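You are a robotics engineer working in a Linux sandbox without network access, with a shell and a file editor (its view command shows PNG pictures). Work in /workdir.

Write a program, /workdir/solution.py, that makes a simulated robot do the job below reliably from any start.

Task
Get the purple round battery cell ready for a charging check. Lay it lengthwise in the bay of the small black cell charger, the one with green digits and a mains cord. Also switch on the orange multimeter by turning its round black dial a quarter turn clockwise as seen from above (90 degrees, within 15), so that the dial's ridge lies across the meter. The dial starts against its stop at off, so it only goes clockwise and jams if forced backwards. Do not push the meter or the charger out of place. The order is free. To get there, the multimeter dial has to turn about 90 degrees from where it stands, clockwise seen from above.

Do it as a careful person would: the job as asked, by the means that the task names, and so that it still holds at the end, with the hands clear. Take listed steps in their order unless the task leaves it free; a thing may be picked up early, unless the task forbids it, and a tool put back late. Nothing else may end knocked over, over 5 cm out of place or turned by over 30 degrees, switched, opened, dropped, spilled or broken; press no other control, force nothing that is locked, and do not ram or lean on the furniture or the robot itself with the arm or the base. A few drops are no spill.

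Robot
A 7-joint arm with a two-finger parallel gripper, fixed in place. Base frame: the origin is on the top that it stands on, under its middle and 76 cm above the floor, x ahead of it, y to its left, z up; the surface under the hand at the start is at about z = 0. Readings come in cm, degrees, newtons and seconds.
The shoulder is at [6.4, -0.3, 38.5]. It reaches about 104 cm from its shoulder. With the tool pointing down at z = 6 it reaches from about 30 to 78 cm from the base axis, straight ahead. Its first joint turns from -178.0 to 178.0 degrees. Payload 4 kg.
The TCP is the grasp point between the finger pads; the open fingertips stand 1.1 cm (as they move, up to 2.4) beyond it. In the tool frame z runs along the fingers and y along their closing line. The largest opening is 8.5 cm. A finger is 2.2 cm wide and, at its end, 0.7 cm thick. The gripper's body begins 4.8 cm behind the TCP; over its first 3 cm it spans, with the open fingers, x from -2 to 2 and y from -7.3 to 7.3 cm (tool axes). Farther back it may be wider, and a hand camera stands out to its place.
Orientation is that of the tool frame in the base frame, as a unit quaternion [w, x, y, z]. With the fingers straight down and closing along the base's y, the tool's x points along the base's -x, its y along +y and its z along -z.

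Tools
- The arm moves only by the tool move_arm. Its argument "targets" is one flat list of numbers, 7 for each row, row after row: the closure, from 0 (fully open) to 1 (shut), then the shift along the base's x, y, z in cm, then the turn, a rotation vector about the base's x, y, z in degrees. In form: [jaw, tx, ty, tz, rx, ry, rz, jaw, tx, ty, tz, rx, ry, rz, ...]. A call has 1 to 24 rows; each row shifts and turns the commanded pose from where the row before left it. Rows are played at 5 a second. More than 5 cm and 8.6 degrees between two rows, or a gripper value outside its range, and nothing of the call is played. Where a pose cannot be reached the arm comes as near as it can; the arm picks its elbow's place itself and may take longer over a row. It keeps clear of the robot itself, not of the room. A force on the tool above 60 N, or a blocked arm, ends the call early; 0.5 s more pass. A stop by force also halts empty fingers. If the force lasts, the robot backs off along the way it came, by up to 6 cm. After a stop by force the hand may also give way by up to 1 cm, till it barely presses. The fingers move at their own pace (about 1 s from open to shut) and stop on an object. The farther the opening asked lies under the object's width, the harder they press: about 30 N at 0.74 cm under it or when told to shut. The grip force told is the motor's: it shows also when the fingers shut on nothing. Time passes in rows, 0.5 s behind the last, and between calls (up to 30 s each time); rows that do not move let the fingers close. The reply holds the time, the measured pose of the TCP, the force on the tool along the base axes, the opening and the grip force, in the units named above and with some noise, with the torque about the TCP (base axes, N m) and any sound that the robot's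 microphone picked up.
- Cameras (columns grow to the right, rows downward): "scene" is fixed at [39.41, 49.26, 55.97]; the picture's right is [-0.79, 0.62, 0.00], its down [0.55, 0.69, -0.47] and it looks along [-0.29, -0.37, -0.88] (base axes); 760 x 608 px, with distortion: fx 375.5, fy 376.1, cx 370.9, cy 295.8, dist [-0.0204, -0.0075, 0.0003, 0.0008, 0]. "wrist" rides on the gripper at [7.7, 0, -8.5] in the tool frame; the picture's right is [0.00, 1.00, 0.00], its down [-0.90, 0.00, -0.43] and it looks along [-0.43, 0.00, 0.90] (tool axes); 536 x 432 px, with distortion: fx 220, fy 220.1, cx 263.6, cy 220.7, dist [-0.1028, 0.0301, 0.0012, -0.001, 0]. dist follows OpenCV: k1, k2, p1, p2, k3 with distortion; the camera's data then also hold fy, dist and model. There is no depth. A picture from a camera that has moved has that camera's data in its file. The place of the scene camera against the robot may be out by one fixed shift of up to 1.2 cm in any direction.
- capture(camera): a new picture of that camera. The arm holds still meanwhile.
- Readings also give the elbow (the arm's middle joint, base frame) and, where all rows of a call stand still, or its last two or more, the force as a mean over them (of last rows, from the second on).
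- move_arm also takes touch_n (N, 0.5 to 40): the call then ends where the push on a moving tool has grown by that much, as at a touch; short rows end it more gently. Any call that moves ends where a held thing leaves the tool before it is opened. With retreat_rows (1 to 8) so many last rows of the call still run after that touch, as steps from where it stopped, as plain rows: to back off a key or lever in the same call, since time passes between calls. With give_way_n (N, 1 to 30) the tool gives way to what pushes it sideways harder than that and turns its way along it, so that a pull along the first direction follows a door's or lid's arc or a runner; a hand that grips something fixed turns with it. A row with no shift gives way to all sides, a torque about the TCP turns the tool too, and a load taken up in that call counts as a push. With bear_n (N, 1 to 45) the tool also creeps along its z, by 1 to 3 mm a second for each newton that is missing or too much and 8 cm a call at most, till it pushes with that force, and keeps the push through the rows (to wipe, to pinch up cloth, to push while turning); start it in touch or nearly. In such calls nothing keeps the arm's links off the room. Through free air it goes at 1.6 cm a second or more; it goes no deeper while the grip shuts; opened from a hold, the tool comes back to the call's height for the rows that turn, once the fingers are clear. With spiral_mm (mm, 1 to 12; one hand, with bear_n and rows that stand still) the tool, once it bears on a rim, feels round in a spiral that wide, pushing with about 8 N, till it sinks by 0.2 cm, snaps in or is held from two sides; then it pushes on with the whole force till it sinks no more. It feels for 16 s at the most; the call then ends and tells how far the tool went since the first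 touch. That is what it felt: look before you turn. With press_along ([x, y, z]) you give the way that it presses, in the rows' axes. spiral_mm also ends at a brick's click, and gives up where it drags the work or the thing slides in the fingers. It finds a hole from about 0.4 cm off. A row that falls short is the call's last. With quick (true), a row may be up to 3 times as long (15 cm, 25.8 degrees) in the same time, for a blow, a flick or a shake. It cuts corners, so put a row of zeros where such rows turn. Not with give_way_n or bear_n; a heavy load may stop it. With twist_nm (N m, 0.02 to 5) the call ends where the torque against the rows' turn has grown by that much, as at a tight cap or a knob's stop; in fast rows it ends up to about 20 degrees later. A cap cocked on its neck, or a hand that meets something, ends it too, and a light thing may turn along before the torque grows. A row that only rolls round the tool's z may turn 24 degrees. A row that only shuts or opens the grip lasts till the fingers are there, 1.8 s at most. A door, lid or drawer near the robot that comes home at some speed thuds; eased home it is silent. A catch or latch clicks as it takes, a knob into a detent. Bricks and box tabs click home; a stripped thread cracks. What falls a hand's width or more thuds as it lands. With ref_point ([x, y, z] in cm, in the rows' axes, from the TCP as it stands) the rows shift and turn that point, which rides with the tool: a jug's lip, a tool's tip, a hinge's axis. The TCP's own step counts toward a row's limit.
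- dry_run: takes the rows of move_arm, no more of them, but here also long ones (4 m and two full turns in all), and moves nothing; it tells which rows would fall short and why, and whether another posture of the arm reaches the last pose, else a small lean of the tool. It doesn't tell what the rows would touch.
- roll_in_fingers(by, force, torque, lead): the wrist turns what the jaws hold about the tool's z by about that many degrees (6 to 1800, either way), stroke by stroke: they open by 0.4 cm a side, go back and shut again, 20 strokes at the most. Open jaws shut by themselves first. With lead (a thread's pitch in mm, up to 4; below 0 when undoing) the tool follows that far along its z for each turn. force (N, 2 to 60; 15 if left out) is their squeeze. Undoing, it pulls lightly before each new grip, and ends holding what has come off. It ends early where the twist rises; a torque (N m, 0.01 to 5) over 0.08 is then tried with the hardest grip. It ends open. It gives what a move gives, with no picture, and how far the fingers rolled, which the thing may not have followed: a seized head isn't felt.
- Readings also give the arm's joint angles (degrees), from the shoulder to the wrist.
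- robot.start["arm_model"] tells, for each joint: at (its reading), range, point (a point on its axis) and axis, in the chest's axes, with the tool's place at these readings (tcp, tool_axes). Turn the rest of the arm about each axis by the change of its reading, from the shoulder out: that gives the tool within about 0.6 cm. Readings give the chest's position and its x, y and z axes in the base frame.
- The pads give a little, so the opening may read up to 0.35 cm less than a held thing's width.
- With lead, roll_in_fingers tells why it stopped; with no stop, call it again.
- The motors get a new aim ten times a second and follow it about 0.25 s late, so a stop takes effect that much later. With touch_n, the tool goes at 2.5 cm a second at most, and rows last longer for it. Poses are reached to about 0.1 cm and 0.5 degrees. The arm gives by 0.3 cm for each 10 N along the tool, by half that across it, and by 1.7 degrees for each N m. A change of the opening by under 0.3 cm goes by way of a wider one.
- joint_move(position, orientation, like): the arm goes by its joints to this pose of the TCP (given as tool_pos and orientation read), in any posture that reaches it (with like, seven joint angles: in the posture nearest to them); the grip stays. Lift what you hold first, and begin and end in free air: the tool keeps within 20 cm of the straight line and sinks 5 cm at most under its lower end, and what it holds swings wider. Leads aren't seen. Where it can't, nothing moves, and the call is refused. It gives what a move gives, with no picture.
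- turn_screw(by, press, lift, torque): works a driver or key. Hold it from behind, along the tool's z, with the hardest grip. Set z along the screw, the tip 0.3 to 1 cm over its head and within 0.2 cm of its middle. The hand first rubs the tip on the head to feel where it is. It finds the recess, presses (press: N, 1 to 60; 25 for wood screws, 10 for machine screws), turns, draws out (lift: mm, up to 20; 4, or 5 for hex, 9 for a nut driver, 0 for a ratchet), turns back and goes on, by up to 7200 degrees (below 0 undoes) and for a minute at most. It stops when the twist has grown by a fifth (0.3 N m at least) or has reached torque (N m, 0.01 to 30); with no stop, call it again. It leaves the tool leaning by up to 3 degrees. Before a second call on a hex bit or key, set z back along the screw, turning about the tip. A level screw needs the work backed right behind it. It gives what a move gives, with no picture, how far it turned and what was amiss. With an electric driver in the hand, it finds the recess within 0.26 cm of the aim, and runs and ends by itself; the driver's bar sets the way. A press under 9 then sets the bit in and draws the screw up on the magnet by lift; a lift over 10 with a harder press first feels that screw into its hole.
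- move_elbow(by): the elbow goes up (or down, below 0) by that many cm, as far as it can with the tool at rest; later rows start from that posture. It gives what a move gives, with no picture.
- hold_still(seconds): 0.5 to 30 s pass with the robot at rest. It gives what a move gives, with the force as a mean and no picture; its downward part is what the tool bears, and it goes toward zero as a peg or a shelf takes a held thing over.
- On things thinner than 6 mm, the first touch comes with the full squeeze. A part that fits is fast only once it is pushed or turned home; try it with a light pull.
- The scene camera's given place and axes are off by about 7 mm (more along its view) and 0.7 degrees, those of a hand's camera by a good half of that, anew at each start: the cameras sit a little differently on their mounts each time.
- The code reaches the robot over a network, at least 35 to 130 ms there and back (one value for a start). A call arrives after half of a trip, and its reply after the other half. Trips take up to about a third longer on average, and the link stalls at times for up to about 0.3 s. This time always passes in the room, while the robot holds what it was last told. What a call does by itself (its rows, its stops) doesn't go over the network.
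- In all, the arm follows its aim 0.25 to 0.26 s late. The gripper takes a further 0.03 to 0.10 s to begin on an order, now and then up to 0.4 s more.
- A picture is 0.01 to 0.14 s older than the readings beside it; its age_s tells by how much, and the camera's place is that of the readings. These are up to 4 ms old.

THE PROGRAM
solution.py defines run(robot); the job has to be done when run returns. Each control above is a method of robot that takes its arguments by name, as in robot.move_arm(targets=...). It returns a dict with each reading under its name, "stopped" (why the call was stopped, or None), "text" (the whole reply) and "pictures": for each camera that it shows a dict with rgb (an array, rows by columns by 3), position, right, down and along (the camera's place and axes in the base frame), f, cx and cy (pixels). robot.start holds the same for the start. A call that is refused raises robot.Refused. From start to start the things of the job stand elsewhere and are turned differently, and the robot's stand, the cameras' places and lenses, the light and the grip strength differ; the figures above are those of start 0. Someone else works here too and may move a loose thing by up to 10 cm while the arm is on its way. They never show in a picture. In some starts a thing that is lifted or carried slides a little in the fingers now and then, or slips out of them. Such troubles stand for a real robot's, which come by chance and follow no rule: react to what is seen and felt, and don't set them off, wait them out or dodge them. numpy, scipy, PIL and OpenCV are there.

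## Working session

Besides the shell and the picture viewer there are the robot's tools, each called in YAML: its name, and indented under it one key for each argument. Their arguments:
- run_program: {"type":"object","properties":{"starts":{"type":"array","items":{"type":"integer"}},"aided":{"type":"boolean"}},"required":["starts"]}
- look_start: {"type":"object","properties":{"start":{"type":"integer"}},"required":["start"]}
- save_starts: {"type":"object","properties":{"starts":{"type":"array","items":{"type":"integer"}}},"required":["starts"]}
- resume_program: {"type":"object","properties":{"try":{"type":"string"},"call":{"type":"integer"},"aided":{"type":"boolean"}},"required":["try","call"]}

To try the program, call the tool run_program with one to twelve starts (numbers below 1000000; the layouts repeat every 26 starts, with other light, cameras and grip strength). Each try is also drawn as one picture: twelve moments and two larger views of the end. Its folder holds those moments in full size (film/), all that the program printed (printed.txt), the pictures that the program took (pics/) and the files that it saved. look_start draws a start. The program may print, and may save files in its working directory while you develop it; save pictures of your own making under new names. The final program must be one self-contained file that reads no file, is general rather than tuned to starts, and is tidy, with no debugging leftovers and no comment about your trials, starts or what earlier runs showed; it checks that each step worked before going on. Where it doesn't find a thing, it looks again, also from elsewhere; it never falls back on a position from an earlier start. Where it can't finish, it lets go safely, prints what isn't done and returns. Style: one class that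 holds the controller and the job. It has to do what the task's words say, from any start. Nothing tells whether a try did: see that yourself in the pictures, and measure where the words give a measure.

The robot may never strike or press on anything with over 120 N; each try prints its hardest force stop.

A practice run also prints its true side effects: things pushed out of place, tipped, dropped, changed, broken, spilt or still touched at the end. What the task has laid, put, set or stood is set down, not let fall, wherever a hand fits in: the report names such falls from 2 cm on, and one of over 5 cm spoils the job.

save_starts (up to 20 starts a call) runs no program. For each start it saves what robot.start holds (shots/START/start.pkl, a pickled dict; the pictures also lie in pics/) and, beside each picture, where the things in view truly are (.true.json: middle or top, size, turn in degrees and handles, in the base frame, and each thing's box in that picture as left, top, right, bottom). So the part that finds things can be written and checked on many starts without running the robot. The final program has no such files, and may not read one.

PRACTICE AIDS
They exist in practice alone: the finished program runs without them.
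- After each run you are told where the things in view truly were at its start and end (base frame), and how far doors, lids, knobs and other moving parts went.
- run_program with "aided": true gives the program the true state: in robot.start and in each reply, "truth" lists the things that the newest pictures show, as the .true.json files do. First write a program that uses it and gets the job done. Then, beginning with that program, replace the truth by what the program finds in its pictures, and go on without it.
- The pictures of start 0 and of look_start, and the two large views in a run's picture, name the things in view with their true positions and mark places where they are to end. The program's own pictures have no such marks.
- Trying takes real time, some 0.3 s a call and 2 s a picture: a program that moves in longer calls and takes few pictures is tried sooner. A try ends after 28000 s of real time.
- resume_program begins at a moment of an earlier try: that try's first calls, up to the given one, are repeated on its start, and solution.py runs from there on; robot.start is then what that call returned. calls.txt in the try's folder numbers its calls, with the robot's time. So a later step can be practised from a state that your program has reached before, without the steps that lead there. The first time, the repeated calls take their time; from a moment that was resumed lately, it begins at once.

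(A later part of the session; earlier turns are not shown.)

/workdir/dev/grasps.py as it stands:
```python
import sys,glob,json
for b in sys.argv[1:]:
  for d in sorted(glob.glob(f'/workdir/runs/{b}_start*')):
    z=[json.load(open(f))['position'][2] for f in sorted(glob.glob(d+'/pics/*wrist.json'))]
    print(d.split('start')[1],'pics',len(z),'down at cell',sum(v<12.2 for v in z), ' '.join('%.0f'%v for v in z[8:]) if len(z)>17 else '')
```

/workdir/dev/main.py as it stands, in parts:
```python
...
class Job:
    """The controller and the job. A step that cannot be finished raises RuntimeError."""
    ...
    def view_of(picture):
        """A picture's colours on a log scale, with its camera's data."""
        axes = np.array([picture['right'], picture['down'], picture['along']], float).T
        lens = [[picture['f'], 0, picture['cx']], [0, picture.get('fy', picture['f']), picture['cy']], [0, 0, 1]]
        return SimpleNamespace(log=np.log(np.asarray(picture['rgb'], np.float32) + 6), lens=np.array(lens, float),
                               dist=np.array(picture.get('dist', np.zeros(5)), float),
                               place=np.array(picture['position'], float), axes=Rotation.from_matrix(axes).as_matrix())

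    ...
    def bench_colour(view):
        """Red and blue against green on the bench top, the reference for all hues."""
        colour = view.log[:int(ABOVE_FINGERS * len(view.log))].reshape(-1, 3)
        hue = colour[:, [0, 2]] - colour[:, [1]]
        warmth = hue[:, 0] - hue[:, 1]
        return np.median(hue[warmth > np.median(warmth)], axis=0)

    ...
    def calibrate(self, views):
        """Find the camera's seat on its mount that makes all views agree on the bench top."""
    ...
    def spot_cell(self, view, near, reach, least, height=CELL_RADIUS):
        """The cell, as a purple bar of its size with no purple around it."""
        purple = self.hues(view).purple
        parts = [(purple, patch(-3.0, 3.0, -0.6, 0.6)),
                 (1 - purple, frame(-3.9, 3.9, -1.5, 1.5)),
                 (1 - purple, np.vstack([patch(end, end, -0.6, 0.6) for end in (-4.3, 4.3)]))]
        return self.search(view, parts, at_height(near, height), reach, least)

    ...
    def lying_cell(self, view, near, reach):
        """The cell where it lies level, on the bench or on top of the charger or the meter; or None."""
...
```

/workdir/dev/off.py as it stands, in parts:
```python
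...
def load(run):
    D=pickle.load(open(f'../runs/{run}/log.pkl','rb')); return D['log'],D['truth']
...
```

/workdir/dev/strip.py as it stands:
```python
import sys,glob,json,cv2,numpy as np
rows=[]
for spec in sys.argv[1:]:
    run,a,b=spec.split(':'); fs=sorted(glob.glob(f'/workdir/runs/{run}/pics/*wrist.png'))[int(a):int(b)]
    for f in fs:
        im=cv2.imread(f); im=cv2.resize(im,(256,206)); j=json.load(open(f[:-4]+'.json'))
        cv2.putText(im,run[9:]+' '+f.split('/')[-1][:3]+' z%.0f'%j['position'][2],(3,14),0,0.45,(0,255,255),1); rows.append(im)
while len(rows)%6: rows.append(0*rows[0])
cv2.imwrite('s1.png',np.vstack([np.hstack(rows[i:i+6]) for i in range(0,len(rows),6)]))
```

```bash
cd /workdir/dev; cmp ../solution.py ../runs/021_start2623/solution.py && cmp main.py ../solution.py && echo "solution.py = tested final build"; python grasps.py 021; python strip.py 021_start2608:8:14 021_start2609:9:21 021_start2613:8:14 021_start2616:8:14 021_start2623:8:14
```

```text
solution.py = tested final build
2600 pics 16 down at cell 1 
2602 pics 16 down at cell 1 
2605 pics 16 down at cell 1 
2608 pics 20 down at cell 1 16 17 17 11 16 16 14 14 14 16 16 18
2609 pics 24 down at cell 2 23 18 18 18 17 16 11 16 17 11 16 16 14 16 16 18
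2612 pics 16 down at cell 1 
2613 pics 20 down at cell 2 17 11 16 17 17 11 16 16 14 16 16 17
2616 pics 21 down at cell 2 17 17 17 11 16 17 11 16 16 14 16 16 17
2619 pics 16 down at cell 1 
2623 pics 19 down at cell 1 17 18 17 17 11 16 16 14 16 16 18
```

View /workdir/dev/s1.png

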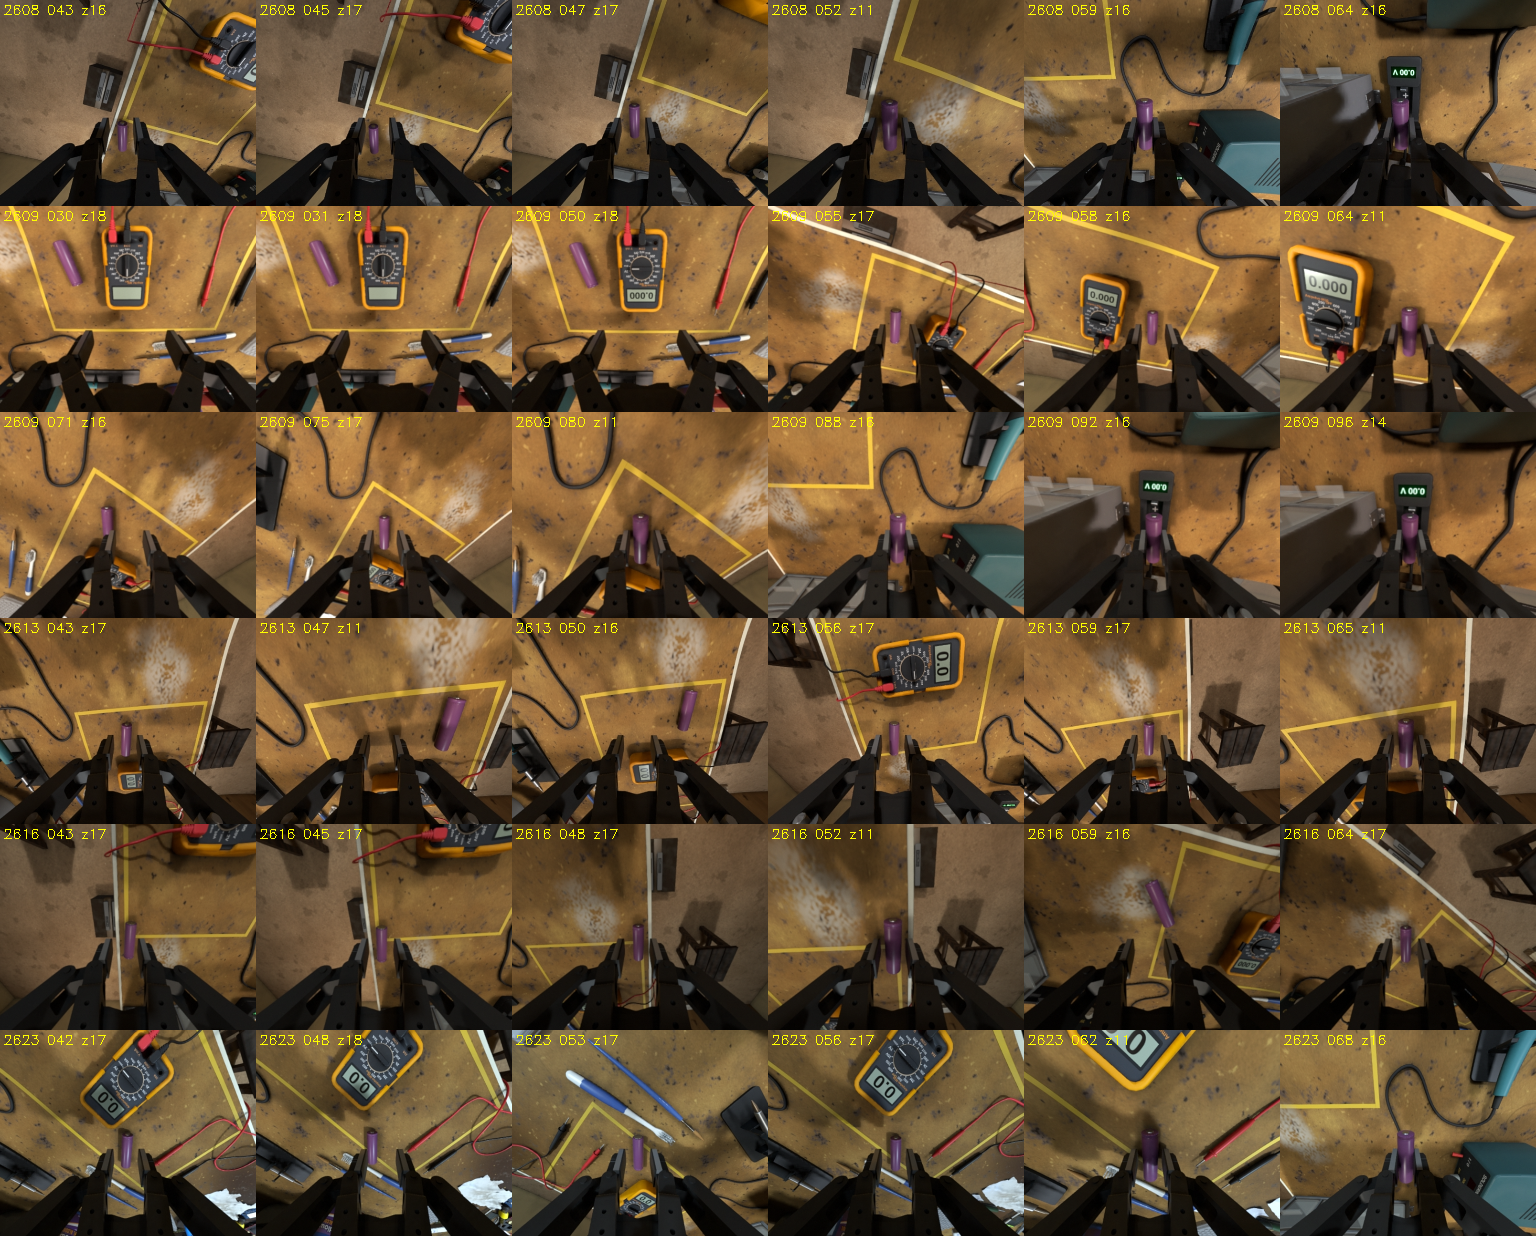

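```bash
cd /workdir/dev; sed -n '27,42p' ../runs/021_start2623/calls.txt | tr '\n' ';'; echo; python - <<'E'
import glob,json,cv2,numpy as np
import main as M
V={}
for f in sorted(glob.glob('/workdir/runs/021_start2623/pics/*wrist.png'))[1:]:
    p=json.load(open(f[:-4]+'.json')); p['rgb']=cv2.imread(f)[...,::-1]; p.setdefault('f',p.get('fx')); V[int(f.split('/')[-1][:3])]=M.Job.view_of(p)
ks=list(V); j=M.Job.__new__(M.Job); j.meter=j.charger=j.corner=None; j.mount=np.zeros(6); j.bench=j.bench_colour(V[ks[0]]); j.calibrate([V[k] for k in ks[:5]])
for k in (42,48,53,56):
    r=j.spot_cell(V[k],V[k].place,18,0.5); c=j.lying_cell(V[k],r.place,2); print(k,'camera',V[k].place.round(1),'cell',c.place.round(2),round(c.heading))
E
```

```text
27 61.5 s move_arm;28 63.5 s move_arm;29 63.6 s capture;30 66.3 s move_arm;31 68.2 s move_arm;32 69.0 s move_arm;33 69.1 s capture;34 71.6 s move_arm;35 74.3 s move_arm;36 75.7 s move_arm;37 76.9 s move_arm;38 77.0 s capture;39 79.1 s move_arm;40 84.3 s move_arm;41 85.1 s move_arm;42 85.2 s capture;
42 camera [52.  11.  16.7] cell [45.11  3.11  0.88] 45
48 camera [50.9  8.6 17.6] cell [42.13  2.5   0.88] 43
53 camera [34.2 -4.8 16.6] cell [42.17  2.53  0.88] 43
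56 camera [49.8 10.3 16.6] cell [42.13  2.5   0.88] 43
```

View /workdir/runs/021_start2623/film.png

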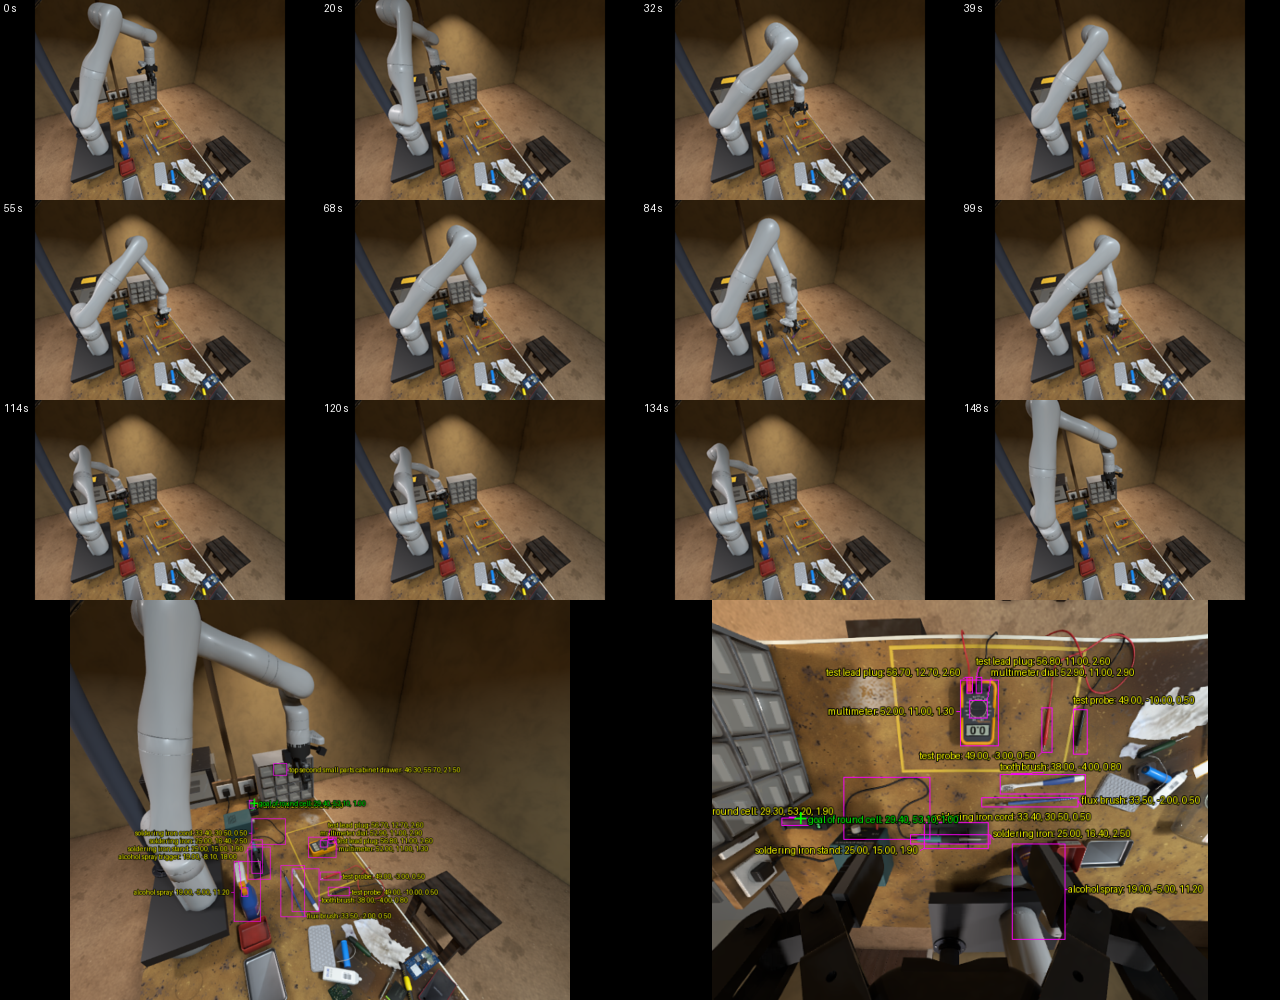

